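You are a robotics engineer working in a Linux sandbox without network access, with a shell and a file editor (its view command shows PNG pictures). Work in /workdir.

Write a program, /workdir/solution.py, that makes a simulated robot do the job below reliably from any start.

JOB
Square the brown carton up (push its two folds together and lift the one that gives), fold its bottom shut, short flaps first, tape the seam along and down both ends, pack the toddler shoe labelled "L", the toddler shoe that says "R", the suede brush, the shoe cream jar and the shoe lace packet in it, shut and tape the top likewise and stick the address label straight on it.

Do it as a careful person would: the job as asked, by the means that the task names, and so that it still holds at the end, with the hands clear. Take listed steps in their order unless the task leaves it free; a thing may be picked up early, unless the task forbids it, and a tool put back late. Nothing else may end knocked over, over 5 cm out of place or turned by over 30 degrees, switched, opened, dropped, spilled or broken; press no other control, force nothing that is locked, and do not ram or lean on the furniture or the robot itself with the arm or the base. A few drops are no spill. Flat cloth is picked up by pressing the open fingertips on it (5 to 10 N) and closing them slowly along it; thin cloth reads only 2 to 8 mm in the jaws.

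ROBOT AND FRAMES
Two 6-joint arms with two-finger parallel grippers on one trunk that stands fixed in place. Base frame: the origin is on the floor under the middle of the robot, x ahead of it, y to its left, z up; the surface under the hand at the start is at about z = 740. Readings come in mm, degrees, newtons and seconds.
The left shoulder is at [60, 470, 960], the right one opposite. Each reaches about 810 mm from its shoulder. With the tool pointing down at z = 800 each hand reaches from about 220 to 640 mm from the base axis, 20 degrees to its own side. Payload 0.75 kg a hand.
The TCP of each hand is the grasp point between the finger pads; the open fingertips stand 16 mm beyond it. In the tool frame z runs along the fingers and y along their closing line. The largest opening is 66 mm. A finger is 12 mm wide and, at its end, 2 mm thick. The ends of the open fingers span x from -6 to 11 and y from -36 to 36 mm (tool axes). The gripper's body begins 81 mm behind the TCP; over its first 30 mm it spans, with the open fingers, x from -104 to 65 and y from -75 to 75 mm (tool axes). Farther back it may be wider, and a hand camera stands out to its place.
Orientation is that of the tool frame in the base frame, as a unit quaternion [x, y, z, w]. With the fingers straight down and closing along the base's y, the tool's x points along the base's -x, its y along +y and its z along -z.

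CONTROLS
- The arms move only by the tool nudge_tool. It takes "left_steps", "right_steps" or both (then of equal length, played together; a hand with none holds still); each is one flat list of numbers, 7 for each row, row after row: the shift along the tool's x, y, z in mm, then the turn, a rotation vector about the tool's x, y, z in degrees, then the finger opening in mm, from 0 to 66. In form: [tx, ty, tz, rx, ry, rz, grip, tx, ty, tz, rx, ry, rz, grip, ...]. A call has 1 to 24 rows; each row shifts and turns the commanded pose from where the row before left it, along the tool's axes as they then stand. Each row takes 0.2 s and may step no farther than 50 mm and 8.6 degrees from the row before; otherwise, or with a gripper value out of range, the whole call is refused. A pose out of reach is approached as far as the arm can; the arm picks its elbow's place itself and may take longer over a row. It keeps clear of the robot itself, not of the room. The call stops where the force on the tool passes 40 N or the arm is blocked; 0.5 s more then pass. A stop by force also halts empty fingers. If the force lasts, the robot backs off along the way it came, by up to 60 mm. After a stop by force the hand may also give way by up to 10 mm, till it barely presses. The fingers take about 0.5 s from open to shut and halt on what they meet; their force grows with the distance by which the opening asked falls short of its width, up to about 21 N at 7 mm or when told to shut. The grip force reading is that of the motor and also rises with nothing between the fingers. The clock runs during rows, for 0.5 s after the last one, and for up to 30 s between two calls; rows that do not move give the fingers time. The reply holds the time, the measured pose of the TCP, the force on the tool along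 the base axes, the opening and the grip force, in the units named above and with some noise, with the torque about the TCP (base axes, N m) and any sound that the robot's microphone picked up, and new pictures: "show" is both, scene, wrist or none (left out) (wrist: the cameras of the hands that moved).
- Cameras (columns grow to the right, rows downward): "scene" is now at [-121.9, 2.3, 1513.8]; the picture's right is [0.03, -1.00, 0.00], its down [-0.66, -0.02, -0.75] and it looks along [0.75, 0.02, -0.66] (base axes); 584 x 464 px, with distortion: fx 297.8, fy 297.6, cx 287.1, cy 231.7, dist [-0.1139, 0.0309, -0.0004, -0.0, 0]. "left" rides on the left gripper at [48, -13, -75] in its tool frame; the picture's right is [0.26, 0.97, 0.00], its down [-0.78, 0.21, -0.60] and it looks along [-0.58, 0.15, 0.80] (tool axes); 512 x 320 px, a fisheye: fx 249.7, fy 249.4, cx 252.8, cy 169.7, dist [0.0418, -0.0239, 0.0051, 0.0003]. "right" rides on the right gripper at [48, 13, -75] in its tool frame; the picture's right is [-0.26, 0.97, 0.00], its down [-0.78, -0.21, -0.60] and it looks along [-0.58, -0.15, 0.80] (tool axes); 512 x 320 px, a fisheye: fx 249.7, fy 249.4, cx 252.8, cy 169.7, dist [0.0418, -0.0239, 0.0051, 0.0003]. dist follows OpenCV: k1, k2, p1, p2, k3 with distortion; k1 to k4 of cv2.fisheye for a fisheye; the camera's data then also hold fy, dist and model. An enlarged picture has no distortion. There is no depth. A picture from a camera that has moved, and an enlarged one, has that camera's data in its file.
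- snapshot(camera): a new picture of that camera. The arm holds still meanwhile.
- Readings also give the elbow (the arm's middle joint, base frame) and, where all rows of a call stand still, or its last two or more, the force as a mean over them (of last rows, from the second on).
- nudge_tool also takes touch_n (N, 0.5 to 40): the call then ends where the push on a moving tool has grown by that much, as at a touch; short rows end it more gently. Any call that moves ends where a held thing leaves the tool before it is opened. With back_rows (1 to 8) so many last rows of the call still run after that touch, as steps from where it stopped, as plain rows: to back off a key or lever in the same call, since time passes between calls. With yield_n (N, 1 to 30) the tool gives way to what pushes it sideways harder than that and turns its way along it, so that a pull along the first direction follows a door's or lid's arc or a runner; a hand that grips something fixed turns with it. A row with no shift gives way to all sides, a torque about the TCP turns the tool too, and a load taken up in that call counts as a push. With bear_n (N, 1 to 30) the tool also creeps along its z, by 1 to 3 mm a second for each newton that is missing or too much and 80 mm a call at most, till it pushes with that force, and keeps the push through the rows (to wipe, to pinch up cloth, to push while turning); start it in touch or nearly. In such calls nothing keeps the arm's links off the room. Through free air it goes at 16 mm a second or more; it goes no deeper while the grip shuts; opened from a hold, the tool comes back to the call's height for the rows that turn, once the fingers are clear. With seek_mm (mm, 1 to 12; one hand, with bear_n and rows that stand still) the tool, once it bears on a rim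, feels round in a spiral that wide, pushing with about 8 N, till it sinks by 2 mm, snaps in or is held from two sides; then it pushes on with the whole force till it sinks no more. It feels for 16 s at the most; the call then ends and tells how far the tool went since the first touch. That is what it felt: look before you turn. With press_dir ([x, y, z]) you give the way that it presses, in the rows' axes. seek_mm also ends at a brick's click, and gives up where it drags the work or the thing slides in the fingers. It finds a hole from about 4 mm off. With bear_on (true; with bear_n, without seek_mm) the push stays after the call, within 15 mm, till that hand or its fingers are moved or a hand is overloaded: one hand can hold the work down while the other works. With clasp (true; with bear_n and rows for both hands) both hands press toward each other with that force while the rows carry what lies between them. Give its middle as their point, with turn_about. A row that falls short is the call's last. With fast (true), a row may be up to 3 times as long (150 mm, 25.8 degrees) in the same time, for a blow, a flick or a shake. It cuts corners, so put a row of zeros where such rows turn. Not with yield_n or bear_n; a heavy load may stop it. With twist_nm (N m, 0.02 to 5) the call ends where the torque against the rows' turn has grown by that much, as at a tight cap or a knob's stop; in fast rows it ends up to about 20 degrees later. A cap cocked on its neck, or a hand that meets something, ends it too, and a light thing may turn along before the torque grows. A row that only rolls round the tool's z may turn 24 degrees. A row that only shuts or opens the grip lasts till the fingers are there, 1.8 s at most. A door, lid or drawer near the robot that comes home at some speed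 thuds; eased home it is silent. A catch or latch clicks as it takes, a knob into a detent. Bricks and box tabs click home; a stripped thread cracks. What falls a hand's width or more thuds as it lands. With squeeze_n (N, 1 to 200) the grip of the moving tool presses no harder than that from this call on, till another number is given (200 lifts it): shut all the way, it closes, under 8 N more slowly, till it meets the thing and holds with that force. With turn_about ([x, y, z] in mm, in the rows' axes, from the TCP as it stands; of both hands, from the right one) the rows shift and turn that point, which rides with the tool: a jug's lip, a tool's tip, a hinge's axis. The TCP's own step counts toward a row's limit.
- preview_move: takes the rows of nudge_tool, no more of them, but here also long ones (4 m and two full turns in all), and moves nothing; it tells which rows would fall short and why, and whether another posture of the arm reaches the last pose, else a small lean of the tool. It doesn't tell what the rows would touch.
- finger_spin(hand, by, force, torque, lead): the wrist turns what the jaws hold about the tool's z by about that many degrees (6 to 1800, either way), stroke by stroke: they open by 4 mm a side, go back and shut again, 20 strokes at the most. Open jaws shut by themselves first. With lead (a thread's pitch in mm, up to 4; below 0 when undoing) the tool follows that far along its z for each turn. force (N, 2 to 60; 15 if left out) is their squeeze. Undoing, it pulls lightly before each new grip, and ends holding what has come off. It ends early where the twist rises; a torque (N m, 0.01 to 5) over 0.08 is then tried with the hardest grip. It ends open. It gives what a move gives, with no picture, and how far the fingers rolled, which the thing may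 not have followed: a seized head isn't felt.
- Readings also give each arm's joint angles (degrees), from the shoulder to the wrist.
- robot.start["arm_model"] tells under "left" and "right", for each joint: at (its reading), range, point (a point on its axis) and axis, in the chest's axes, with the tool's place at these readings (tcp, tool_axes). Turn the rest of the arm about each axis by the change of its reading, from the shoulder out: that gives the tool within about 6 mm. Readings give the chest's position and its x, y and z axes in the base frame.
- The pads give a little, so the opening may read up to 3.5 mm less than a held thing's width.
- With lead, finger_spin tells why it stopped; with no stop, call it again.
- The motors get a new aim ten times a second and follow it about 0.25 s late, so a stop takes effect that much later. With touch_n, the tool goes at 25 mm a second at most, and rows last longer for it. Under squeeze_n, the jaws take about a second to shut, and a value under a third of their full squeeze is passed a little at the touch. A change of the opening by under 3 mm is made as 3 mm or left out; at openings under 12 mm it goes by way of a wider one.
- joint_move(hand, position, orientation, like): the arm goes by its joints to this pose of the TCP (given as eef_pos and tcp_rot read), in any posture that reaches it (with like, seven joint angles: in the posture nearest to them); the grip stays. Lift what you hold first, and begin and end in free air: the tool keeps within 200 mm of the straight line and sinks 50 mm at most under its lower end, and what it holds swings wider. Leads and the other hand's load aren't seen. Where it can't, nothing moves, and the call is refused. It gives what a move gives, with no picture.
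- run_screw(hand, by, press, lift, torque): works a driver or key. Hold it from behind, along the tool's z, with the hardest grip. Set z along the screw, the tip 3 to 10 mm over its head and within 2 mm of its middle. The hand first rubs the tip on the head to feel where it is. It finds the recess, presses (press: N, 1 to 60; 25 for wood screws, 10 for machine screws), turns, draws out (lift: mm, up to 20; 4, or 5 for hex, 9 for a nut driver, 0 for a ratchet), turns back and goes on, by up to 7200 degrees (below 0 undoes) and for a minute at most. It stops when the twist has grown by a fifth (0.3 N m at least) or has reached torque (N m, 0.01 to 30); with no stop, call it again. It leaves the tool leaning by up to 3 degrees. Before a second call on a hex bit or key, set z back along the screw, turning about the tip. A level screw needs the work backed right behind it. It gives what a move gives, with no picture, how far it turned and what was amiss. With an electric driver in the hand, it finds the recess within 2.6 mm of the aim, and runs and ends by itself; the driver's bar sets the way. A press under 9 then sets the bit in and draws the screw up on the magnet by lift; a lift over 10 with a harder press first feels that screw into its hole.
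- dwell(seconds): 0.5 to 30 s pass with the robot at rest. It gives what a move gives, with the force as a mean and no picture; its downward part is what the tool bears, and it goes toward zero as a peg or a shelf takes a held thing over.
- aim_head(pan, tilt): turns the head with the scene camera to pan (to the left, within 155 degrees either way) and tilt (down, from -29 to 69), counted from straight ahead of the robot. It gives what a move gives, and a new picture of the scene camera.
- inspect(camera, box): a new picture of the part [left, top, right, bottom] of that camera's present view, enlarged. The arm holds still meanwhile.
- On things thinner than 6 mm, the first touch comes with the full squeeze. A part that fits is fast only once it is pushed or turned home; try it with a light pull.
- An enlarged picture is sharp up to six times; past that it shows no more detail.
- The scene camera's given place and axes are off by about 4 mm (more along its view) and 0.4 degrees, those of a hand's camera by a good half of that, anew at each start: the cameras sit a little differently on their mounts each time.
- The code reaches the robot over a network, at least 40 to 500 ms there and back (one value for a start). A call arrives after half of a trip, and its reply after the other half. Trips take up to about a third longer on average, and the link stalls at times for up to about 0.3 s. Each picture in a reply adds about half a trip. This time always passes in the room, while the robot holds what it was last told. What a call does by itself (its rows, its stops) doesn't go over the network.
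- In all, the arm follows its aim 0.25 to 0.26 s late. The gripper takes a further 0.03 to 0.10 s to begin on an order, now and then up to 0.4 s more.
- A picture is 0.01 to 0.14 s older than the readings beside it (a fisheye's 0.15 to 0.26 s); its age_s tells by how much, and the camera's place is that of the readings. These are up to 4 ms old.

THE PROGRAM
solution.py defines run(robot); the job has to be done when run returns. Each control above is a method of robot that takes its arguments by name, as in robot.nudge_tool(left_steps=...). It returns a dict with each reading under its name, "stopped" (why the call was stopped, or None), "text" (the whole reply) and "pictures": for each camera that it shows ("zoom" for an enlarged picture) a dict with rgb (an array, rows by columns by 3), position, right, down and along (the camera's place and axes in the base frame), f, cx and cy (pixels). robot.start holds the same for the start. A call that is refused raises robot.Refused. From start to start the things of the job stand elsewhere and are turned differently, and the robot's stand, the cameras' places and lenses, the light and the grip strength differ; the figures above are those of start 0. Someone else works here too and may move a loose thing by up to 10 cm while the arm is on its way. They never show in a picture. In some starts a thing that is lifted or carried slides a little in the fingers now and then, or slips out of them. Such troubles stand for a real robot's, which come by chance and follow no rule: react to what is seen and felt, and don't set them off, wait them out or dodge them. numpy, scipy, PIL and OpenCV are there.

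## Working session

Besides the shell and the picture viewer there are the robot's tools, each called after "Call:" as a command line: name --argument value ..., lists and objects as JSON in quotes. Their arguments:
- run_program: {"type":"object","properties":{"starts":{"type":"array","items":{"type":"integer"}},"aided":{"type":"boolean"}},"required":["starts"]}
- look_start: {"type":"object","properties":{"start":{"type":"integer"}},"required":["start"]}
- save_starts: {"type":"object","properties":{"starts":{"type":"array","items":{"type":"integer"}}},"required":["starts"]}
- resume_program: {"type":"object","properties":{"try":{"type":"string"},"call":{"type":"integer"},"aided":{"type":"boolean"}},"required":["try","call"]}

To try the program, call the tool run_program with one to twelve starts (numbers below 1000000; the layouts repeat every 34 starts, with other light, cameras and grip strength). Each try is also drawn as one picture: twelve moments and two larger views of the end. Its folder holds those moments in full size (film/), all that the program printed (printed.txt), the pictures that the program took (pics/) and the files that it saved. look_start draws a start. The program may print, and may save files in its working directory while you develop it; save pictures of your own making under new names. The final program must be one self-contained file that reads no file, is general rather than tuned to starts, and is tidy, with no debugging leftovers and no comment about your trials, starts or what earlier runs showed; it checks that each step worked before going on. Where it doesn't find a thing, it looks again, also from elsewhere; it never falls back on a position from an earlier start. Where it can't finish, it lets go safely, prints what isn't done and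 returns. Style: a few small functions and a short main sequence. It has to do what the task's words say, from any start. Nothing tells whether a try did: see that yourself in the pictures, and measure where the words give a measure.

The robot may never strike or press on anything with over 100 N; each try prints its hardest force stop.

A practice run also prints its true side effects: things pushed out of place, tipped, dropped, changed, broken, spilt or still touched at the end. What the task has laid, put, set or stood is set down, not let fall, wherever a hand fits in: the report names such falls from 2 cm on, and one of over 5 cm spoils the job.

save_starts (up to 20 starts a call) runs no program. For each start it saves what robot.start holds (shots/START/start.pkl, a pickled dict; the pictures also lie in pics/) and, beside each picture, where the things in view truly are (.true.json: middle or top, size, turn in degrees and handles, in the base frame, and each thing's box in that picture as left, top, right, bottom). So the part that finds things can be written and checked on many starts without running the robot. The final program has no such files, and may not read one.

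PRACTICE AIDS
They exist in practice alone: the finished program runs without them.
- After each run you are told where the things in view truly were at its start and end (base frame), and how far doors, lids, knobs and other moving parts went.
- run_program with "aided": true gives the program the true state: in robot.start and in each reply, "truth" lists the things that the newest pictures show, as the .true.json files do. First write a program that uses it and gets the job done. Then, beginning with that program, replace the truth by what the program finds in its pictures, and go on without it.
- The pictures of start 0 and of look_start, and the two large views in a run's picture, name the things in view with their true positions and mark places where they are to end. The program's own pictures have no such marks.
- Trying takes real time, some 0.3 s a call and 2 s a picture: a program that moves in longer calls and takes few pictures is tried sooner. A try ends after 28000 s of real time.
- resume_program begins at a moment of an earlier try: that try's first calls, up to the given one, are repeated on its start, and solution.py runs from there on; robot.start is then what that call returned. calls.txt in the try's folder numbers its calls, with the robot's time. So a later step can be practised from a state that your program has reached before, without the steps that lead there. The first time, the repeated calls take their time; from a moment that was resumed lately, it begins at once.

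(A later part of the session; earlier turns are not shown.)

```bash
cd /workdir && wc -l src/*.py dev/*.py && cat dev/u.py dev/until.py dev/hook.py && cat tools/lg.sh
```

```text
   242 src/a_kin.py
   233 src/b_rig.py
   116 src/c_view.py
   120 src/d_cal.py
   103 src/e_things.py
   109 src/f_carton.py
   112 src/f_track.py
   238 src/g_fold.py
   146 src/h_tape.py
   196 src/i_pack.py
    72 src/j_plan.py
   211 src/k_main.py
   206 dev/base.py
    24 dev/c12.py
    25 dev/cal2.py
    29 dev/d1.py
    42 dev/e1.py
    23 dev/e10.py
    22 dev/e11.py
    15 dev/e12.py
     8 dev/e13.py
    10 dev/e14.py
    22 dev/e15.py
    21 dev/e16.py
    15 dev/e2.py
    24 dev/e3.py
    16 dev/e4.py
    26 dev/e5.py
     8 dev/e6.py
    17 dev/e7.py
    18 dev/e8.py
    10 dev/e9.py
    93 dev/hook.py
    31 dev/j1.py
    50 dev/j2.py
    35 dev/j3.py
    21 dev/j4.py
    33 dev/j5.py
     4 dev/j6.py
     4 dev/j7.py
    35 dev/j8.py
     5 dev/k1.py
    14 dev/k2.py
   187 dev/kin.py
    23 dev/m.py
   187 dev/p1.py
   129 dev/p2.py
    30 dev/s1.py
   135 dev/t.py
    57 dev/u.py
     1 dev/until.py
    15 dev/x1.py
    20 dev/x2.py
     4 dev/x3.py
    10 dev/x5.py
    23 dev/x6.py
  3625 total
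# ---- the real job, with marks and errors against the truth
NAMES = {'shoe': 'toddler shoe', 'brush': 'suede brush', 'jar': 'shoe cream jar', 'packet': 'shoe lace packet', 'gun': 'red tape gun', 'label': 'address label'}
def fp(t): return '(%d %d %d)' % (t[0, 3], t[1, 3], round(yaw_of(t)))
def rig_state(g): return (g.head_mount, {h: (a.zero, a.shift, a.mount, a.joints, a.width) for h, a in g.arms.items()})
def caller(n=1): return [f.name for f in traceback.extract_stack()[:-1] if not f.name.startswith(('dev_', '<', 'run')) and f.name != 'attempt'][-n - 2:]
def dev_tagger(f):
    def dev_f(self, *a):
        v = f(self, *a); e = self.robot.trace[-1]
        e.update(tag=e['at'][-2], rig=rig_state(self), carton=self.carton and (type(self.carton).__name__, dict(self.carton.__dict__)), places=dict(self.places), step=STEP[0], tcp={h: a.tcp for h, a in self.arms.items()})
        return v
    return dev_f
Rig.zoom, Rig.snap = dev_tagger(Rig.zoom), dev_tagger(Rig.snap)
STEP = ['']
def peek(g, hand, tag):
    if tag in PEEKS:
        g.snap(hand); g.robot.trace[-1].update(tag=tag, guess=g.carton.frame)
    if tag == 'gun used': log('   heard', g.heard, 'w', g.right.width)
def fresh(): return G.robot.reply.get('truth') or []
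def dev_find(f):
    def dev_g(self, view, reach):
        was = self.place; f(self, view, reach); T = {t['name'][13:]: t for t in fresh() if t['name'].startswith('brown carton')}; err = ''
        if '' in T:
            t = T['']; P = spot(*t['centre'][:2], yaw_of(self.place) + wrap(t['yaw'] + 90 - yaw_of(self.place), 180))
            P = P @ move_by(86.7) if type(self) is Carton and self.attitude[2, 2] > .5 else P
            d = inv(P) @ self.place; err = np.r_[d[:2, 3], yaw_of(d)]
        odd = self.agreement < (.6 if type(self) is Carton else .5) or len(err) and max(abs(err) / (6, 6, 2)) > 1 or gap(was, self.place) > 12
        log('  !f' if odd else '   f', caller(0)[-2:], 'a %.2f' % self.agreement, fp(self.place), 'moved %d' % gap(was, self.place), 'err', err, *((self.upper.astype(int), 'sh %.1f' % self.shear) if type(self) is Carton else ()))
        return self
    return dev_g
Carton.find, Flat.find = dev_find(Carton.find), dev_find(Flat.find)
def dev_note(f):
    def dev_g(rig, name, place=None):
        was = rig.places.get(name); f(rig, name, place); k = kind_of(name)
        ts = [spot(*t['centre'][:2], t['yaw'] + 90 * (k == 'label')) for t in fresh() if t['name'] == NAMES[k]]
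        if place is not None:
            d = inv(min(ts, key=lambda t: gap(t, place))) @ place if ts else None
            err = '' if d is None else np.r_[d[:2, 3], wrap(yaw_of(d), 180) * (k != 'jar')]
            odd = len(err) and max(abs(err) / (7, 7, 6)) > 1 or was is not None and gap(was, place) > 15
            log('  !n' if odd else '   n', caller(0)[-1:], name, fp(place), 'moved %d' % gap(was, place) if was is not None else 'new', 'err', err)
    return dev_g
note = dev_note(note)
def dev_logged(f):
    def dev_g(rig, *a):
        log('   >', f.__name__, *[fp(x) if isinstance(x, np.ndarray) else x for x in a if not isinstance(x, list)]); return f(rig, *a)
    return dev_g
draw_in, slide_flat, shift_gun, pick, carry = map(dev_logged, (draw_in, slide_flat, shift_gun, pick, carry))
def print(*a): log('  !!', *a)
MARKS = 'survey square near far stand shorts1 long1 tape1 flip pack1 pack2 pack3 pack4 pack5 shorts2 long2 tape2 label home'.split()
def dev_main(g):
    for n in range(MARKS.index(FROM) + 1 if FROM else 0, MARKS.index(UNTIL) + 1):
        STEP[0] = MARKS[n]
        if not attempt(g, *JOB[n]): log('GAVE UP', MARKS[n]); break
        if MARKS[n] in ('square', 'far', 'stand', 'tape1', 'flip', 'tape2'): flaps_log(MARKS[n])
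        if MARKS[n] == 'pack5': log('   in box', [(t['name'][-5:], *at(inv(g.carton.frame), t['centre']).round().astype(int).tolist(), t['tilt']) for t in g.call('aim_head', pan=0, tilt=52).get('truth', []) if t['name'] in list(NAMES.values())[:4]])
        mark(MARKS[n])
    if UNTIL == 'home' or MARKS[n] != UNTIL: g.holder = None; withdraw(g)
PEEKS = ('before gun', 'gun grasped', 'gun lifted', 'gun used', 'far wall', 'label held')
UNTIL = 'home'


# ================================================================ DEV HOOK
import pickle, time, traceback, sys
np.set_printoptions(precision=1, suppress=True, linewidth=220)
T0 = time.time()
SHOW = False


def log(*a):
    with open('log.txt', 'a') as f:
        print(*a, file=f)


class Spy:
    def __init__(s, robot, calls):
        s.robot, s.start, s.Refused, s.calls, s.trace, s.last, s.seen = robot, robot.start, robot.Refused, calls, [], robot.start, robot.start.get('truth', [])

    def __getattr__(s, name):
        def f(**kw):
            if SHOW and name == 'nudge_tool' and 'show' not in kw: kw['show'] = 'scene'
            try:
                r = getattr(s.robot, name)(**kw)
            except s.Refused as e:
                log('   REFUSED', name, e); raise
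            s.calls += 1; s.reply = r
            if 'left_eef_pos' in r: s.last = r
            if r.get('truth'): s.seen = r['truth']
            fr = [x.name for x in traceback.extract_stack()[:-1] if x.name not in ('call', '<module>', 'run', 'dev_run', '<lambda>')][-4:]
            s.trace.append(dict(n=s.calls, name=name, at=fr, kw=kw if name == 'inspect' or name == 'snapshot' else None, aim={h: a.aim for h, a in G.arms.items()}, q={h: a.q for h, a in G.arms.items()},
                                r={k: v for k, v in r.items() if k not in ('pictures',)}, pics={c: {k: v for k, v in p.items() if k != 'rgb'} for c, p in (r.get('pictures') or {}).items()}))
            if r.get('stopped'): log(f'   #{s.calls} STOP', fr, r['stopped'][:150])
            return r
        return f


def truth(word, exact=False):
    return [t for t in G.robot.seen if (word == t['name'] if exact else word in t['name'])]


def say(hand, tag=''):
    a = G.arms[hand]; t = a.tcp
    log(f'  #{G.robot.calls} {tag} {hand[0]}', np.round(t[:3, 3]).astype(int), 'off', t[:3, 3] - a.aim[:3, 3], 'dq', a.joints - a.q, 'w', a.width, 'q', np.round(a.joints).astype(int))


def flaps_log(tag=''):
    def one(t):
        n = t['name'][13:].replace(' flap', '').replace('back', 'K').replace('front', 'F').replace('left', 'L').replace('right', 'R').replace(' bottom', 'b').replace(' top', 't').replace(' wall', 'w')
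        return f"{n}={t['now']:.0f}" if 'now' in t else f"{n}{[int(x) for x in t.get('centre', t.get('top'))]} y{t['yaw']:.0f} t{t.get('tilt')}"
    log('     T', tag, ' '.join(sorted(one(t) for t in truth('carton') if not (abs(t.get('now', 9)) < 1 and 'top' in t['name']))))


STATES = {}


def mark(name):
    G.call('dwell', seconds=0.5) if 'left_eef_pos' not in getattr(G.robot, 'reply', G.robot.start) else 0
    def plain(o):
        if type(o).__name__ in CLASSES: return ('__obj__', type(o).__name__, plain(o.__dict__))
        if isinstance(o, dict): return {k: plain(v) for k, v in o.items() if k not in ('robot', 'left', 'right') or isinstance(v, Arm) and 'blocks' not in o}
        if isinstance(o, list): return [plain(v) for v in o]
        if isinstance(o, np.ndarray) and o.size > 20000: return ('__zeros__', o.shape)
        return o
    STATES[name] = (G.robot.calls, pickle.dumps(plain(G.__dict__)))
    pickle.dump(STATES, open('states.pkl', 'wb'))
    log('==', name, 'call', G.robot.calls, 't', G.robot.last['time_s'], 'real %d cpu %d' % (time.time() - T0, time.process_time()))


CLASSES = ('Arm', 'View', 'Carton', 'Flat')


def revive(o):
    if isinstance(o, tuple) and o and isinstance(o[0], str) and o[0] == '__obj__':
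        x = object.__new__(globals()[o[1]]); x.__dict__.update(revive(o[2])); return x
    if isinstance(o, tuple) and o and isinstance(o[0], str) and o[0] == '__zeros__': return np.zeros(o[1], np.uint8)
    return {k: revive(v) for k, v in o.items()} if isinstance(o, dict) else o


real_run = globals().get('run')


def run(robot):
    global G
    G = Rig(Spy(robot, STATE[0] if STATE else 0))
    if STATE:
        G.__dict__.update(revive(pickle.loads(STATE[1]))); G.left, G.right = G.arms.values()
    try:
        dev_main(G)
    except Exception as e:
        log('FAIL', repr(e), [(f.name, f.lineno) for f in traceback.extract_tb(e.__traceback__)][1:])
    finally:
        try: mark('end')
        finally: pickle.dump(G.robot.trace, open('trace.pkl', 'wb'))
#!/bin/bash
# lg.sh run [from-pattern]: the logs of a run
for d in $(ls -d /workdir/runs/$(printf %03d $1)_start* | sort -V); do echo "-- $(basename $d)"; if [ -n "$2" ]; then sed -n "/$2/,\$p" $d/log.txt; else cat $d/log.txt; fi | sed -e 's/ inside\[[^]]*\] y[-0-9]* tNone//' -e 's/[A-Z][bt]=-\?[01] //g' -e 's/Kw=[0-9]* //' -e 's/ (the readings are.*measured one.//' -e 's/ (the readings are.*//' -e 's/ real .*//' | cut -c1-${W:-230}; done
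```

```bash
cd /workdir && cat src/k_main.py src/f_track.py
```

```text
# ---------------------------------------------------------------- the steps of the job

def survey(rig):
    """Learns how far arms and cameras are off, and finds what is on the table."""
    rig.blocks['unseen'] = [box(pose(), (200, -700, 700), (900, 700, 815)), box(pose(), (620, -450, 700), (900, 450, 1040))]
    rig.park(*SIDE)
    rig.overview = View(rig.call('aim_head', pan=0, tilt=52)['pictures']['scene'])
    note_carton(rig, Flat(spot(420, 105, 0)).find(rig.overview, 225))
    note_carton(rig, Flat(survey_flat(rig, look_at_carton(rig).place)))
    unmoved(rig)
    rig.overview.hide(corners(rig.carton.boxes()))
    rig.leaflet = find_placard(rig.overview)
    rig.blocks['leaflet'] = [box(rig.leaflet @ turn(LEFT, 26), (0, -225, -60), (150, 225, 320))]
    for hand in SIDE:
        look_round(rig, hand)
    del rig.blocks['unseen']


def square_up(rig):
    """Draws the flat carton to where there is room for it, and opens it into a tube."""
    rig.work = choose_work_place(rig, ON_FLAPS, (375, -10), lambda work: shutting_eases(rig, work))
    goal = choose_flat_place(rig, rig.carton.place, rig.work)
    if goal is not rig.carton.place:
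        slide_flat(rig, rig.carton.place, goal)
        expect(gap(look_at_carton(rig).place, goal) < 25, 'the flat carton has not followed the fingers')
    lift_fold(rig, rig.carton.place, 20 + 4 * rig.fails)
    rig.holder = 'right'
    note_carton(rig, Carton(rig.carton.place, LYING, flaps(), flaps()))


def true_up(rig):
    """The hand that holds the tube down leans it till its walls stand square."""
    for _ in range(3):
        if abs(look_at_carton(rig, 40).shear) < 1.3:
            break
        lean = -170 * sin(rig.carton.shear) * rig.carton.place[:3, 1]
        rig.move(speed=25, rest=2, **{rig.holder: shifted(rig.arms[rig.holder].aim, lean)})
    return rig.carton.place


def start_near_short(rig):
    fold_lying(rig, true_up(rig), 'left')
    confirm_flaps(rig, flaps(near=50), 'the short flap has sprung open')


def start_far_short(rig):
    if rig.holder == 'right':
        take_over(rig, rig.carton.place)
        rig.holder = 'left'
    flat = true_up(rig)
    fold_lying(rig, flat, 'right')
    confirm_flaps(rig, flaps(near=50, far=50), 'the short flap has sprung open')
    rig.move(left=[on_tube(flat, 50), shifted(on_tube(flat, 70), flat[:3, :3] @ (-80, 160, 0))])
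    rig.holder = None


def stand_bottom_up(rig):
    stand_up(rig, look_at_carton(rig).place, rig.work)
    standing = Carton(raised(rig.work, -ON_FLAPS), move_by(z=ON_FLAPS), rig.carton.upper, flaps())
    confirm(rig, standing, 'the carton does not stand')


def in_reach(rig):
    """The carton's frame; if it has strayed from the work place, it is first carried back."""
    off = inv(rig.work) @ rig.carton.frame
    if size(off[:2, 3]) > 35 or abs(yaw_of(off)) > 9:
        carry(rig, moving(rig.carton.frame, rig.work))
        rig.carton.place = rig.work @ inv(rig.carton.attitude)
        look_at_carton(rig)
    return rig.carton.frame


def fold_shorts(rig):
    sink_shorts(rig, in_reach(rig), min(rig.carton.upper[1], 50))
    confirm_flaps(rig, flaps(near=68, far=75), 'the short flaps have sprung open')


def fold_first_long(rig):
    fold_right_long(rig, in_reach(rig))
    confirm_flaps(rig, flaps(48, 88, 0, 86), 'the long flap has sprung open')


def seal(rig):
    """Folds the last flap and tapes the seam while the left hand holds it shut."""
    fold_left_long(rig, in_reach(rig))
    confirm_flaps(rig, SHUT, 'the long flaps are not down')
    rig.carton.upper, work, hold = LOOSE, rig.carton.frame, on_gun(GUN_LEAN - 1.2)
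    gun = look_at_gun(rig)
    ready = ready_place(rig, gun, work)
    if ready is not gun:
        gun = shift_gun(rig, gun, ready)
    grasp_gun(rig, [t @ on_gun() for t in gun_round(gun, work)])
    with or_else(lambda: rig.right.width > 15 and put_gun(rig, gun, work, hold)):
        lift_gun(rig, gun, work)
        roll_tape(rig, work, hold)
    put_gun(rig, gun, work, hold)
    rig.park('right')
    confirm_flaps(rig, SHUT, 'the tape does not hold the flaps')
    check_tape(rig)


def check_tape(rig):
    with suppress(Trouble):
        rig.go('right', [rig.carton.frame @ point((-60, -185, 60), 20, 55)])
        peek(rig, 'right', 'far wall')


def turn_over(rig):
    high = in_reach(rig)
    low = choose_work_place(rig, UPRIGHT, high[:2, 3], lambda work: turning_eases(rig, high, work))
    carry(rig, turning(high, low))
    confirm(rig, Carton(raised(low, -UPRIGHT), move_by(z=UPRIGHT), flaps(), SHUT), 'the carton has not turned over')
    rig.work = low
    rig.park('right')


def choose_thing(rig):
    """The next thing to pack and how to take it; one that lies too far off is drawn in first."""
    for _ in range(6):
        rig.park('left')
        look_round(rig, 'left')
        plans = {name: plan_grasp(rig, name) for name in WANTED['left'] if name not in rig.packed}
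        name = max(plans, key=lambda name: min(plans[name][0], 4))
        if plans[name][0] >= 0:
            return name, *plans[name][1:]
        draw_in(rig, min(plans, key=lambda name: size(rig.places[name][:3, 3] - shoulder(1))))
    raise Trouble('none of the things can be taken')


def pack_one(rig):
    name, place, lean = choose_thing(rig)
    look_at_carton(rig)
    kind, work = kind_of(name), in_reach(rig)
    hand = pick(rig, name, place, lean)
    with or_else(lambda: holds(rig.left.width, kind) and set_down(rig, kind, [raised(hand, h) for h in (90, 25, 0)])):
        rig.move(left=raised(hand, 70))
        set_down(rig, kind, lowering(work, kind, *slot(kind, list(map(kind_of, rig.packed))), lean))
    rig.packed.append(name)


def stick_label(rig):
    rig.park('left')
    label = raised(look_at(rig, 'right', 'label'), LABEL_HIGH)
    goal, az = plan_label(rig, label, look_at_carton(rig).frame)
    take_label(rig, label, goal, az)
    lay_label(rig, goal, az)
    rig.park(*SIDE)
    view, (x, y, z) = rig.zoom(goal[:3, 3], 150), goal[:3, 3]
    view.pose = spot(x, y, 0, LABEL_HIGH) @ inv(goal) @ view.pose
    sure, label = find(view, 'label', (x - 60, x + 60, y - 60, y + 60))[0]
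    expect(sure > SURE['label'] and abs(yaw_of(label)) < 8, 'the label is not straight on the lid')


def gun_back_home(rig):
    astray = lambda gun: gap(gun, rig.gun_home) > 25 or size(twist(gun, rig.gun_home)) > 15
    gun = look_at_gun(rig)
    if astray(gun):
        expect(not astray(shift_gun(rig, gun, rig.gun_home)), 'the tape gun has not followed the hand')


def withdraw(rig):
    """Lets go and takes the hands clear, but for one that holds the carton."""
    for hand, arm in rig.arms.items():
        if hand != rig.holder:
            arm.burden, arm.cargo = np.zeros(4), np.zeros((0, 3))
            with suppress(Trouble):
                if arm.grip == 0 and arm.width > 1:
                    rig.jaws(hand, min(arm.width + 20, 66))
                if arm.tcp[2, 3] < 1020:
                    rig.move(speed=90, **{hand: back(arm.aim, 45)})
                    rig.move(**{hand: raised(arm.aim, 80)})
            with suppress(Trouble):
                rig.park(hand)


def attempt(rig, what, step):
    """Tries a step up to four times, each time from a fresh look; says whether it has worked."""
    for rig.fails in range(4):
        try:
            if rig.fails and step is not survey:
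                look_at_carton(rig)
            step(rig)
            return True
        except Trouble as trouble:
            print(f'Trouble while trying to {what}: {trouble}')
            withdraw(rig)
    return False


def shutting(end):
    return [(f'fold the short flaps of the {end}', fold_shorts), (f'fold a long flap of the {end}', fold_first_long),
            (f'shut and tape the {end}', seal)]


JOB = [('look the table over', survey), ('square the carton up', square_up),
       ('start one short flap', start_near_short), ('start the other short flap', start_far_short),
       ('stand the carton bottom up', stand_bottom_up), *shutting('bottom'), ('turn the carton over', turn_over),
       *[(f'pack the {nth} thing', pack_one) for nth in ('first', 'second', 'third', 'fourth', 'fifth')],
       *shutting('top'), ('stick the label on', stick_label), ('put the tape gun back', gun_back_home)]


def run(robot):
    rig = Rig(robot)
    for n, (what, step) in enumerate(JOB):
        if not attempt(rig, what, step):
            print('Not done:', '; '.join(what for what, _ in JOB[n:]))
            break
    rig.holder = None
    withdraw(rig)


# ---------------------------------------------------------------- keeping track of what is where

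WANTED = {'left': ('shoe', 'other shoe', 'brush', 'packet', 'jar'), 'right': ('gun', 'label')}
AREAS = {'left': (250, 850, 0, 650), 'right': (280, 720, -650, -80)}
LOOKOUTS = (470, 470), (560, 250), (680, 420), (340, 300), (620, 100)
SURE = {'shoe': 0.25, 'brush': 0.38, 'packet': 0.25, 'jar': 0.3, 'gun': 0.13, 'label': 0.35}


def kind_of(name):
    return name.split()[-1]


def note(rig, name, place=None):
    """Keeps where a thing lies; without a place, forgets it."""
    rig.places.pop(name, None), rig.blocks.pop(name, None)
    if place is not None:
        rig.places[name] = place
        rig.blocks[name] = (gun_boxes(raised(place, GUN_HIGH)) if name == 'gun' else
                            [box(place, (-57, -52, 0), (90, 52, 78))] if name == 'label' else [thing_box(kind_of(name), place)])


def sightings(rig, view, kind, window):
    """The poses of things of that kind on the table; what is in the carton or drawn on the leaflet does not count."""
    view.hide(corners(rig.carton.boxes()))
    view.hide(at(rig.leaflet, shell((10, -205, 10), (60, 205, 290), 999)))
    return [place for sure, place in find(view, kind, window) if sure > SURE[kind]]


def take_stock(rig, view, names, window):
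    """Notes each thing seen under the name of the nearest one known."""
    for kind in dict.fromkeys(map(kind_of, names)):
        free = [name for name in names if kind_of(name) == kind]
        for place in sightings(rig, view, kind, window)[:len(free)]:
            name = min(free, key=lambda name: gap(rig.places[name], place) if name in rig.places else 40)
            free.remove(name)
            note(rig, name, place)


def viewpoint(side, target, far):
    """A pose with room to spare from which the hand's camera sees the target."""
    views = (looking(side, target, far, 0, el, roll) for el in (70, 55, 40) for roll in (140, 90, 0))
    return max(views, key=lambda t: min(room(side, [t]), 12))


def look_round(rig, hand):
    """Looks for the things on that side with the scene camera, and for those still missing with the hand's camera."""
    side, window = SIDE[hand], AREAS[hand]
    names = [name for name in WANTED[hand] if name not in rig.packed]
    missing = lambda: [name for name in names if name not in rig.places]
    take_stock(rig, rig.zoom(vec(np.mean(window[:2]), np.mean(window[2:]), TABLE + 30), 300), names, window)
    for x, y in LOOKOUTS:
        if missing():
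            with suppress(Trouble):
                rig.go(hand, [viewpoint(side, vec(x, y * side, TABLE), 340)])
                take_stock(rig, rig.snap(hand), names, window)
    expect(not missing(), f'not to be found: {", ".join(missing())}')


def look_closely(rig, hand, name):
    """The pose of a thing as the hand's camera sees it, which has to be about where it was."""
    was = rig.places[name]
    x, y = was[:2, 3]
    place = min(sightings(rig, rig.snap(hand), kind_of(name), (x - 120, x + 120, y - 120, y + 120)), key=lambda t: gap(t, was), default=None)
    note(rig, name, place)
    expect(place is not None and gap(place, was) < 35, f'the {name} is not where it was')
    return place


def look_at(rig, hand, name):
    """Takes the hand's camera to a thing, after looking round for it if need be, and gives its pose."""
    if name not in rig.places:
        look_round(rig, hand)
    middle = at(rig.places[name], np.vstack(SHAPES[kind_of(name)]).mean(0))
    rig.go(hand, [viewpoint(SIDE[hand], middle, 250 if name == 'gun' else 200)], grip=66)
    return look_closely(rig, hand, name)


def note_carton(rig, carton):
    rig.carton, rig.blocks['carton'] = carton, carton.boxes()
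    return carton


def look_at_carton(rig, reach=120):
    carton = copy(rig.carton).find(rig.zoom(rig.carton.frame[:3, 3], 270), reach)
    expect(carton.agreement > 0.4, 'the carton is not to be seen as it should be')
    return note_carton(rig, carton)


def unmoved(rig):
    """Checks, with the hands on their way, that the carton has stayed where it was."""
    now = copy(rig.carton).find(rig.zoom(rig.carton.frame[:3, 3], 270), 120)
    if now.agreement > 0.5 and gap(now.frame, rig.carton.frame) > 15:
        note_carton(rig, now)
        raise Trouble('the carton has been moved')


def confirm(rig, expected, otherwise):
    """Checks that the carton has gone from its last state to the expected one."""
    view = rig.zoom(expected.frame[:3, 3], 250)
    before = copy(rig.carton).find(view, 60)
    done = expected.find(view, 60).agreement > max(before.agreement - 0.04, 0.4)
    if done or before.agreement > 0.4:
        note_carton(rig, expected if done else before)
    expect(done, otherwise)


def confirm_flaps(rig, upper, otherwise):
    expected = copy(rig.carton)
    expected.upper = upper
    confirm(rig, expected, otherwise)
```

```bash
cd /workdir && cat src/a_kin.py src/b_rig.py
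```

```text
"""Squares a flat carton up, shuts and tapes its bottom, packs it, shuts and tapes its top and labels it.

Lengths are in mm and angles in degrees; a pose is a 4 x 4 matrix in the base frame.
"""
from contextlib import contextmanager, suppress
from copy import copy
from functools import cache
from itertools import product

import cv2
import numpy as np
from scipy.ndimage import map_coordinates
from scipy.spatial.transform import Rotation


class Trouble(Exception):
    """A step did not go as it should."""


def expect(holds, otherwise):
    if not holds:
        raise Trouble(otherwise)


@contextmanager
def or_else(undo):
    """Undoes a step that meets trouble, as far as that can be done."""
    try:
        yield
    except Trouble:
        with suppress(Trouble):
            undo()
        raise


# ---------------------------------------------------------------- geometry

TABLE = 740.0
AHEAD, LEFT, UP = np.eye(3)


def vec(*a):
    return np.array(a, float)


def size(v):
    return float(np.linalg.norm(v))


def sin(degrees):
    return np.sin(np.radians(degrees))


def cos(degrees):
    return np.cos(np.radians(degrees))


def wrap(degrees, period=360):
    return (degrees + period / 2) % period - period / 2


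def bearing(v):
    return np.degrees(np.arctan2(v[1], v[0]))


def from_rotvec(v):
    return cv2.Rodrigues(np.radians(np.asarray(v, float)))[0]


def rotvec(m):
    return Rotation.from_matrix(m).as_rotvec(degrees=True)


def pose(p=(0, 0, 0), r=None):
    t = np.eye(4)
    t[:3, 3] = p
    if r is not None:
        t[:3, :3] = r
    return t


def move_by(x=0, y=0, z=0):
    return pose((x, y, z))


def turn(axis, degrees):
    return pose(r=from_rotvec(axis * degrees))


def spot(x, y, yaw, height=0):
    return pose((x, y, TABLE + height)) @ turn(UP, yaw)


def yaw_of(t):
    return bearing(t[:3, 0])


def inv(t):
    return pose(-t[:3, :3].T @ t[:3, 3], t[:3, :3].T)


def at(t, p):
    return np.asarray(p, float) @ t[:3, :3].T + t[:3, 3]


def shifted(t, d):
    return pose(t[:3, 3] + d, t[:3, :3])


def raised(t, d):
    return shifted(t, UP * d)


def back(t, d):
    return t @ move_by(z=-d)


def gap(a, b):
    return size(a[:3, 3] - b[:3, 3])


def twist(a, b):
    return rotvec(a[:3, :3].T @ b[:3, :3])


def blend(a, b, s):
    return pose(a[:3, 3] + s * (b[:3, 3] - a[:3, 3]), a[:3, :3] @ from_rotvec(s * twist(a, b)))


def densely(poses, n=3):
    return [blend(a, b, s) for a, b in zip(poses, poses[1:]) for s in np.arange(n) / n] + [poses[-1]]


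def point(tip, az, el, roll=0):
    """The TCP pose with the fingertips at tip, pointing to azimuth az and el below the level.

    At roll 0 the fingers close level and the hand camera is underneath."""
    return back(pose(tip) @ turn(UP, az) @ turn(LEFT, el + 90) @ turn(UP, roll), 16)


def box(frame, low, high):
    low, high = vec(*low), vec(*high)
    return frame @ pose((low + high) / 2), abs(high - low) / 2


def shell(low, high, step=28):
    """Points on the faces of a box."""
    grid = [np.linspace(a, b, 2 + int(abs(b - a) / step)) for a, b in zip(low, high)]
    points = np.array(list(product(*grid)))
    return points[((points == low) | (points == high)).any(1)]


def distance(points, boxes):
    """The least distance of any of the points from any of the boxes, below zero inside one."""
    frames, halves = map(np.array, zip(*boxes))
    d = np.abs((points - frames[:, None, :3, 3]) @ frames[:, :3, :3]) - halves[:, None]
    return float((np.linalg.norm(np.maximum(d, 0), axis=2) + np.minimum(d.max(2), 0)).min())


# ---------------------------------------------------------------- the arms' build

SIDE = {'left': 1, 'right': -1}
UPPER, FORE, HAND, BEND = 305.9, 300.0, 200.0, 11.31
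LIMITS = np.array([[-175, -104, 2, -175, -105, -175], [175, 70, 178, 175, 126, 175]], float)
GRIPPER = [((-22, -75, -108), (22, 75, -81)), ((20, -26, -100), (65, 26, -70)), ((-105, -23, -150), (-20, 23, -98)),
           ((-30, -32, -225), (30, 32, -108))]
GRIPPER_POINTS = np.vstack([shell(*part) for part in GRIPPER])
STAND = box(pose(), (-300, -620, 800), (195, 620, 833))
FIXTURES = [STAND, box(pose(), (-300, -2000, 600), (2000, 2000, TABLE)), box(pose(), (-280, -60, 800), (-90, 60, 1600))]


def finger_points(side, width):
    return np.vstack([np.linspace((6 * x, side * (width / 2 + 2 * y), 16), (22 * x, side * (width / 2 + 28 * y), -65), 6)
                      for x in (-1, 1) for y in (0, 1)])


@cache
def hand_points(width):
    return np.vstack([GRIPPER_POINTS, finger_points(1, width), finger_points(-1, width)])


def shoulder(side):
    return vec(60, 470 * side, 960)


def arm_frames(side, q):
    """The frames after each joint, and the TCP last."""
    links = [pose(shoulder(side)), pose(), move_by(UPPER * sin(BEND), 0, UPPER * cos(BEND)), pose(), move_by(z=FORE), pose()]
    frames, t = [], pose()
    for link, axis, angle in zip(links, (-side * UP, LEFT, LEFT, -side * UP, LEFT, -side * UP), q):
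        t = t @ link @ turn(axis, angle)
        frames.append(t)
    return frames + [t @ move_by(z=HAND)]


def torques(side, frames, where, force):
    """What a force at that place in the tool frame does to each joint, in N m."""
    hinges = [-side * f[:3, 2] if i in (0, 3, 5) else f[:3, 1] for i, f in enumerate(frames[:6])]
    return (hinges * np.cross([at(frames[6], where) - f[:3, 3] for f in frames[:6]], force)).sum(1) / 1000


def arm_boxes(side, q, width=66):
    f = arm_frames(side, q)
    fingers = [((-12, -width / 2 - 12, -25), (12, width / 2 + 12, 16)), ((-22, -width / 2 - 28, -81), (22, width / 2 + 28, -25))]
    return [box(f[0], (-110, -80, -130), (80, 80, 40)), box(f[1], (-30, -35, 0), (85, 35, 320)),
            box(f[2], (-35, -45, -30), (35, 45, FORE))] + [box(f[6], *part) for part in GRIPPER + fingers]


def postures(side, t):
    """The joint angles (elbow up, wrist either way) that give the TCP pose t."""
    w = t[:3, 3] - HAND * t[:3, 2] - shoulder(side)
    d = size(w)
    if not 100 < d < UPPER + FORE - 0.5:
        return []
    q1 = -side * bearing(w)
    q2 = bearing((w[2], size(w[:2]))) - np.degrees(np.arccos((UPPER ** 2 + d * d - FORE ** 2) / (2 * UPPER * d))) - BEND
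    q3 = BEND + np.degrees(np.arccos((d * d - UPPER ** 2 - FORE ** 2) / (2 * UPPER * FORE)))
    m = (turn(UP, -side * q1) @ turn(LEFT, q2 + q3)).T @ t
    q5 = np.degrees(np.arccos(np.clip(m[2, 2], -1, 1)))
    return [vec(q1, q2, q3, -side * bearing(s * m[:2, 2]), s * q5, -side * bearing((-s * m[2, 0], s * m[2, 1]))) for s in (1, -1)]


def nearest(qs, near):
    return min((near + wrap(q - near) for q in qs), key=lambda q: np.abs(q - near).sum())


def joint_room(q):
    return float(np.min(np.minimum(q - LIMITS[0], LIMITS[1] - q)))


def tracks(side, path):
    """For each wrist posture: the least room to a limit or a singular posture along the path, and its joint angles."""
    choices = [postures(side, t) for t in path]
    found = []
    for track in np.unwrap(choices, axis=0, period=360).transpose(1, 0, 2) if all(choices) else []:
        jump = np.abs(np.diff(track, axis=0, prepend=track[:1])).max()
        found.append((min(joint_room(track), track[:, 2].min() - 35, np.abs(track[:, 4]).min() - 5, 90 - jump), track))
    return found


def room(side, path):
    return max((r for r, _ in tracks(side, path)), default=-99)


# ---------------------------------------------------------------- moving the arms

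class Arm:
    """One arm: what it reads, what it was told, and how its true pose differs from the reading."""

    def __init__(self, hand, reply):
        self.hand, self.side = hand, SIDE[hand]
        self.zero, self.shift, self.mount = np.zeros(6), np.zeros(3), pose()
        self.drag, self.trim = np.zeros(6), np.zeros(6)
        self.grip, self.burden, self.cargo = 66.0, np.zeros(4), np.zeros((0, 3))
        self.read(reply)
        self.rebase()

    def read(self, reply):
        self.raw = pose(reply[self.hand + '_eef_pos'], Rotation.from_quat(reply[self.hand + '_tcp_rot']).as_matrix())
        self.joints = np.delete(reply[self.hand + '_joint angles'], 2)
        self.width = reply[self.hand + '_gripper_width']

    def rebase(self):
        self.sent, self.aim, self.q = self.raw, self.tcp, self.joints.copy()

    def error(self, q):
        """What turns a pose as read at the joint angles q into the true one."""
        return shifted(arm_frames(self.side, q + self.zero)[-1], self.shift) @ inv(arm_frames(self.side, q)[-1])

    @property
    def tcp(self):
        return self.error(self.joints) @ self.raw

    def solve(self, t):
        qs = [q - self.zero for q in postures(self.side, shifted(t, -self.shift))]
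        if not qs or joint_room(nearest(qs, self.q)) < 0:
            raise Trouble(f'a place is out of reach of the {self.hand} arm')
        return nearest(qs, self.q)

    def whirls(self, t):
        """Whether the step to t turns a joint too far for one row, as it does near a straight wrist."""
        return np.abs(self.solve(t) - self.q).max() > 16 and gap(self.aim, t) + size(twist(self.aim, t)) > 0.5

    def lead(self, t):
        """The pose to ask for so that the soft joints, with their friction and load, come to rest at t."""
        q = self.solve(t)
        self.drag = np.clip(self.drag + (q - self.q) / 0.4, -1, 1)
        self.trim = self.trim * np.exp(-np.abs(q - self.q).max() / 15)
        self.q, self.aim = q, t
        f = arm_frames(self.side, q)
        held = torques(self.side, f, self.burden[:3], -UP * self.burden[3])
        load = held[1] + sum(m * size(f[i][:2, 3] - f[0][:2, 3]) for i, m in ((2, 0.0085), (4, 0.0060), (6, 0.0045)))
        friction = vec(0.13, 0.58 + 0.09 * load, 0.42 + 0.15 * held[2], 0.05, 0.3, 0.15)
        sag = vec(0, 0.28 + 0.18 * load, 0.25, 0, 0.05, 0) + held * vec(0, 0.06, 0.25, 1.2, 1.1, 5.5)
        return arm_frames(self.side, q - sag + friction * self.drag + self.trim)[-1]

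    def pushing(self, t, force, where=(0, 0, 16)):
        """The pose to aim at so that the hand, held up at t, pushes with that force."""
        q = self.solve(t) + self.zero
        give = torques(self.side, arm_frames(self.side, q), where, force) * vec(0.3, 0.15, 0.2, 0.8, 0.6, 3.5)
        return shifted(arm_frames(self.side, q + give)[-1], self.shift)

    def rows_to(self, goal, n):
        rows = []
        for k in range(n, 0, -1):
            step = blend(self.sent, goal, 1 / k)
            rows.append([*(inv(self.sent) @ step)[:3, 3], *twist(self.sent, step), self.grip])
            self.sent = step
        return np.round(rows, 4).tolist()

    def clearance(self, q, blocks):
        f = arm_frames(self.side, q + self.zero)
        hand = at(f[6], np.vstack([hand_points(self.grip), self.cargo]))
        forearm = np.linspace(f[2][:3, 3], f[4][:3, 3], 7)
        return min(distance(hand, blocks + arm_boxes(self.side, q)[:2]), distance(forearm, blocks) - 45)


def route(arm, goal, blocks):
    """Joint angles to pass through, in straight lines of joint space, so that the arm keeps clear of the blocks."""
    reach = vec(9, 9, 7, 3, 4, 2)
    span = lambda a, b: size((a - b) * reach)
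    ends = [(q, arm.clearance(q, blocks) - 4) for q in (arm.joints, goal)]

    def free(a, b):
        way = np.linspace(a, b, 2 + int(span(a, b) / 25))
        way = np.random.default_rng(0).permutation(way)
        return all(arm.clearance(q, blocks) > min(35, *(c + 0.12 * span(q, e) for e, c in ends)) for q in way)

    if free(arm.joints, goal):
        return [goal]
    rng, trees = np.random.default_rng(1), ([[arm.joints]], [[goal]])
    for n in range(600):
        via = arm.joints + rng.uniform() * (goal - arm.joints) + rng.normal(0, 60 + n, 6) / reach
        via = np.clip(via, LIMITS[0] + vec(12, 12, 43, 12, 12, 12), LIMITS[1] - vec(12, 12, 40, 12, 12, 12))
        ways = [min(tree, key=lambda way: span(way[-1], via)) + [via] for tree in trees]
        joined = [free(*way[-2:]) for way in ways]
        if all(joined):
            return ways[0][1:] + ways[1][-2::-1]
        for tree, way, ok in zip(trees, ways, joined):
            tree += [way] * ok
    raise Trouble(f'the {arm.hand} arm finds no free way')


class Rig:
    """The robot, with what is known of the things on the table."""

    def __init__(self, robot):
        self.robot = robot
        self.arms = {hand: Arm(hand, robot.start) for hand in SIDE}
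        self.left, self.right = self.arms.values()
        self.head_mount, self.overview, self.heard = pose(), None, ''
        self.blocks, self.places, self.packed = {}, {}, []
        self.carton = self.leaflet = self.work = self.gun_home = self.holder = None
        self.fails = 0

    @contextmanager
    def without(self, name):
        """Leaves that thing out of what is in the way."""
        kept = self.blocks.pop(name, [])
        try:
            yield
        finally:
            self.blocks.setdefault(name, kept)

    def call(self, control, **args):
        try:
            reply = getattr(self.robot, control)(**args)
        except self.robot.Refused as refusal:
            raise Trouble(f'{control} was refused: {refusal}')
        if 'left_eef_pos' in reply:
            for arm in self.arms.values():
                arm.read(reply)
        self.heard += str(reply.get('heard') or '')
        if reply.get('stopped'):
            for arm in self.arms.values():
                arm.rebase()
            raise Trouble(reply['stopped'])
        return reply

    def move(self, speed=150, spin=40, grip=None, rest=0, **paths):
        """Leads one hand or both through poses; grip is one opening or one for each hand."""
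        paths = {self.arms[hand]: [p] if isinstance(p, np.ndarray) else p for hand, p in paths.items()}
        for arm in paths if grip is not None else []:
            arm.grip = grip[arm.hand] if isinstance(grip, dict) else grip
        steps = [[arm.aim for arm in paths]]
        for k in range(max(map(len, paths.values()))):
            legs = [(a, p[min(k, len(p) - 1)]) for a, p in zip(steps[-1], paths.values())]
            n = 1 + int(max(max(gap(a, b) / min(speed / 5, 35), size(twist(a, b)) / min(spin / 5, 6.5)) for a, b in legs) - 1e-6)
            steps += [[blend(a, b, (i + 1) / n) for a, b in legs] for i in range(n)]
        rows, steps = {arm.hand + '_steps': [] for arm in paths}, steps[1:] + steps[-1:] * rest
        try:
            while steps:
                if any(arm.whirls(t) for arm, t in zip(paths, steps[0])):
                    steps.insert(0, [blend(arm.aim, t, 0.5) for arm, t in zip(paths, steps[0])])
                    continue
                goals = {arm: arm.lead(t) for arm, t in zip(paths, steps.pop(0))}
                n = 1 + int(max(max(gap(arm.sent, t) / 48, size(twist(arm.sent, t)) / 8.4) for arm, t in goals.items()))
                for arm, t in goals.items():
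                    rows[arm.hand + '_steps'] += arm.rows_to(t, n)
        except Trouble:
            for arm in paths:
                self.swing(arm.hand, arm.joints)
            raise
        for k in range(0, len(next(iter(rows.values()))), 24):
            self.call('nudge_tool', **{name: sum(r[k:k + 24], []) for name, r in rows.items()})

    def settle(self, *hands, tries=2):
        """Takes out what is left between aim and pose in free air."""
        for _ in range(tries):
            off = [arm for arm in map(self.arms.get, hands) if gap(arm.tcp, arm.aim) > 1.5]
            for arm in off:
                arm.trim = arm.trim + np.clip(0.9 * (arm.q - arm.solve(arm.tcp)), -2, 2)
            if off:
                self.move(rest=1, **{arm.hand: arm.aim for arm in off})

    def jaws(self, hand, width):
        self.move(grip=width, rest=2, **{hand: self.arms[hand].aim})
        return self.arms[hand].width

    def swing(self, hand, q):
        arm = self.arms[hand]
        arm.q, arm.trim, arm.drag = q, np.zeros(6), np.sign(np.round(q - arm.joints))
        arm.sent = arm.lead(shifted(arm_frames(arm.side, q + arm.zero)[-1], arm.shift))
        self.call('joint_move', hand=hand, position=arm.sent[:3, 3].tolist(), like=np.insert(q, 2, 0).tolist(),
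                  orientation=Rotation.from_matrix(arm.sent[:3, :3]).as_quat().tolist())

    def obstacles(self, hand):
        other = self.right if hand == 'left' else self.left
        return FIXTURES + sum(self.blocks.values(), []) + arm_boxes(other.side, other.joints + other.zero, other.width)

    def go(self, hand, path, grip=None):
        """Takes the hand round all that is known to the start of the path, in the posture that suits the whole path."""
        arm = self.arms[hand]
        found = [(r, track[0] - arm.zero, track) for r, track in tracks(arm.side, [shifted(t, -arm.shift) for t in path])]
        if not found:
            raise Trouble(f'a place is out of reach of the {hand} arm')
        _, goal, _ = min(found, key=lambda f: np.abs(f[1] - arm.joints).max() + np.abs(f[2][:, 3]).mean() + 30 * max(0, 12 - f[0]))
        start = arm.joints
        for via in route(arm, goal, self.obstacles(hand)):
            for q in straight_parts(arm.side, start, via):
                self.swing(hand, q)
            start = via
        if grip is not None:
            arm.grip = grip

    def park(self, *hands):
        for hand in hands:
            self.go(hand, [point((300, 490 * SIDE[hand], 1060), 0, 80)])

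    def snap(self, hand):
        arm = self.arms[hand]
        view = View(self.call('nudge_tool', show='wrist', **{hand + '_steps': [0] * 6 + [arm.grip]})['pictures'][hand])
        view.pose = arm.error(arm.joints) @ view.given @ arm.mount
        hide_fingers(view, arm.side, arm.width)
        return view

    def zoom(self, centre, half):
        """The scene camera's view of what lies within half of centre."""
        high, wide = self.overview.rgb.shape[:2]
        reach = min(half * self.overview.f[1] / size(centre - self.overview.pose[:3, 3]), high / 2 - 1) * vec(wide / high, 1)
        middle = np.clip(self.overview.project(centre)[0], reach, (wide, high) - reach)
        view = View(self.call('inspect', camera='scene', box=[int(v) for v in (*middle - reach, *middle + reach)])['pictures']['zoom'])
        view.pose = view.given @ self.head_mount
        for arm in self.arms.values():
            for frame, half in arm_boxes(arm.side, arm.joints + arm.zero, arm.width):
                view.hide(at(frame, shell(-half - 4, half + 4, 999)))
        return view


def straight_parts(side, a, b):
    """Splits a joint move till the tool keeps near the straight line of each part, as joint_move demands."""
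    way = np.array([arm_frames(side, q)[-1][:3, 3] for q in np.linspace(a, b, 7)])
    if np.linalg.norm(way - np.linspace(way[0], way[-1], 7), axis=1).max() < 150 and way[:, 2].min() > way[[0, -1], 2].min() - 30:
        return [b]
    return straight_parts(side, a, (a + b) / 2) + straight_parts(side, (a + b) / 2, b)
```

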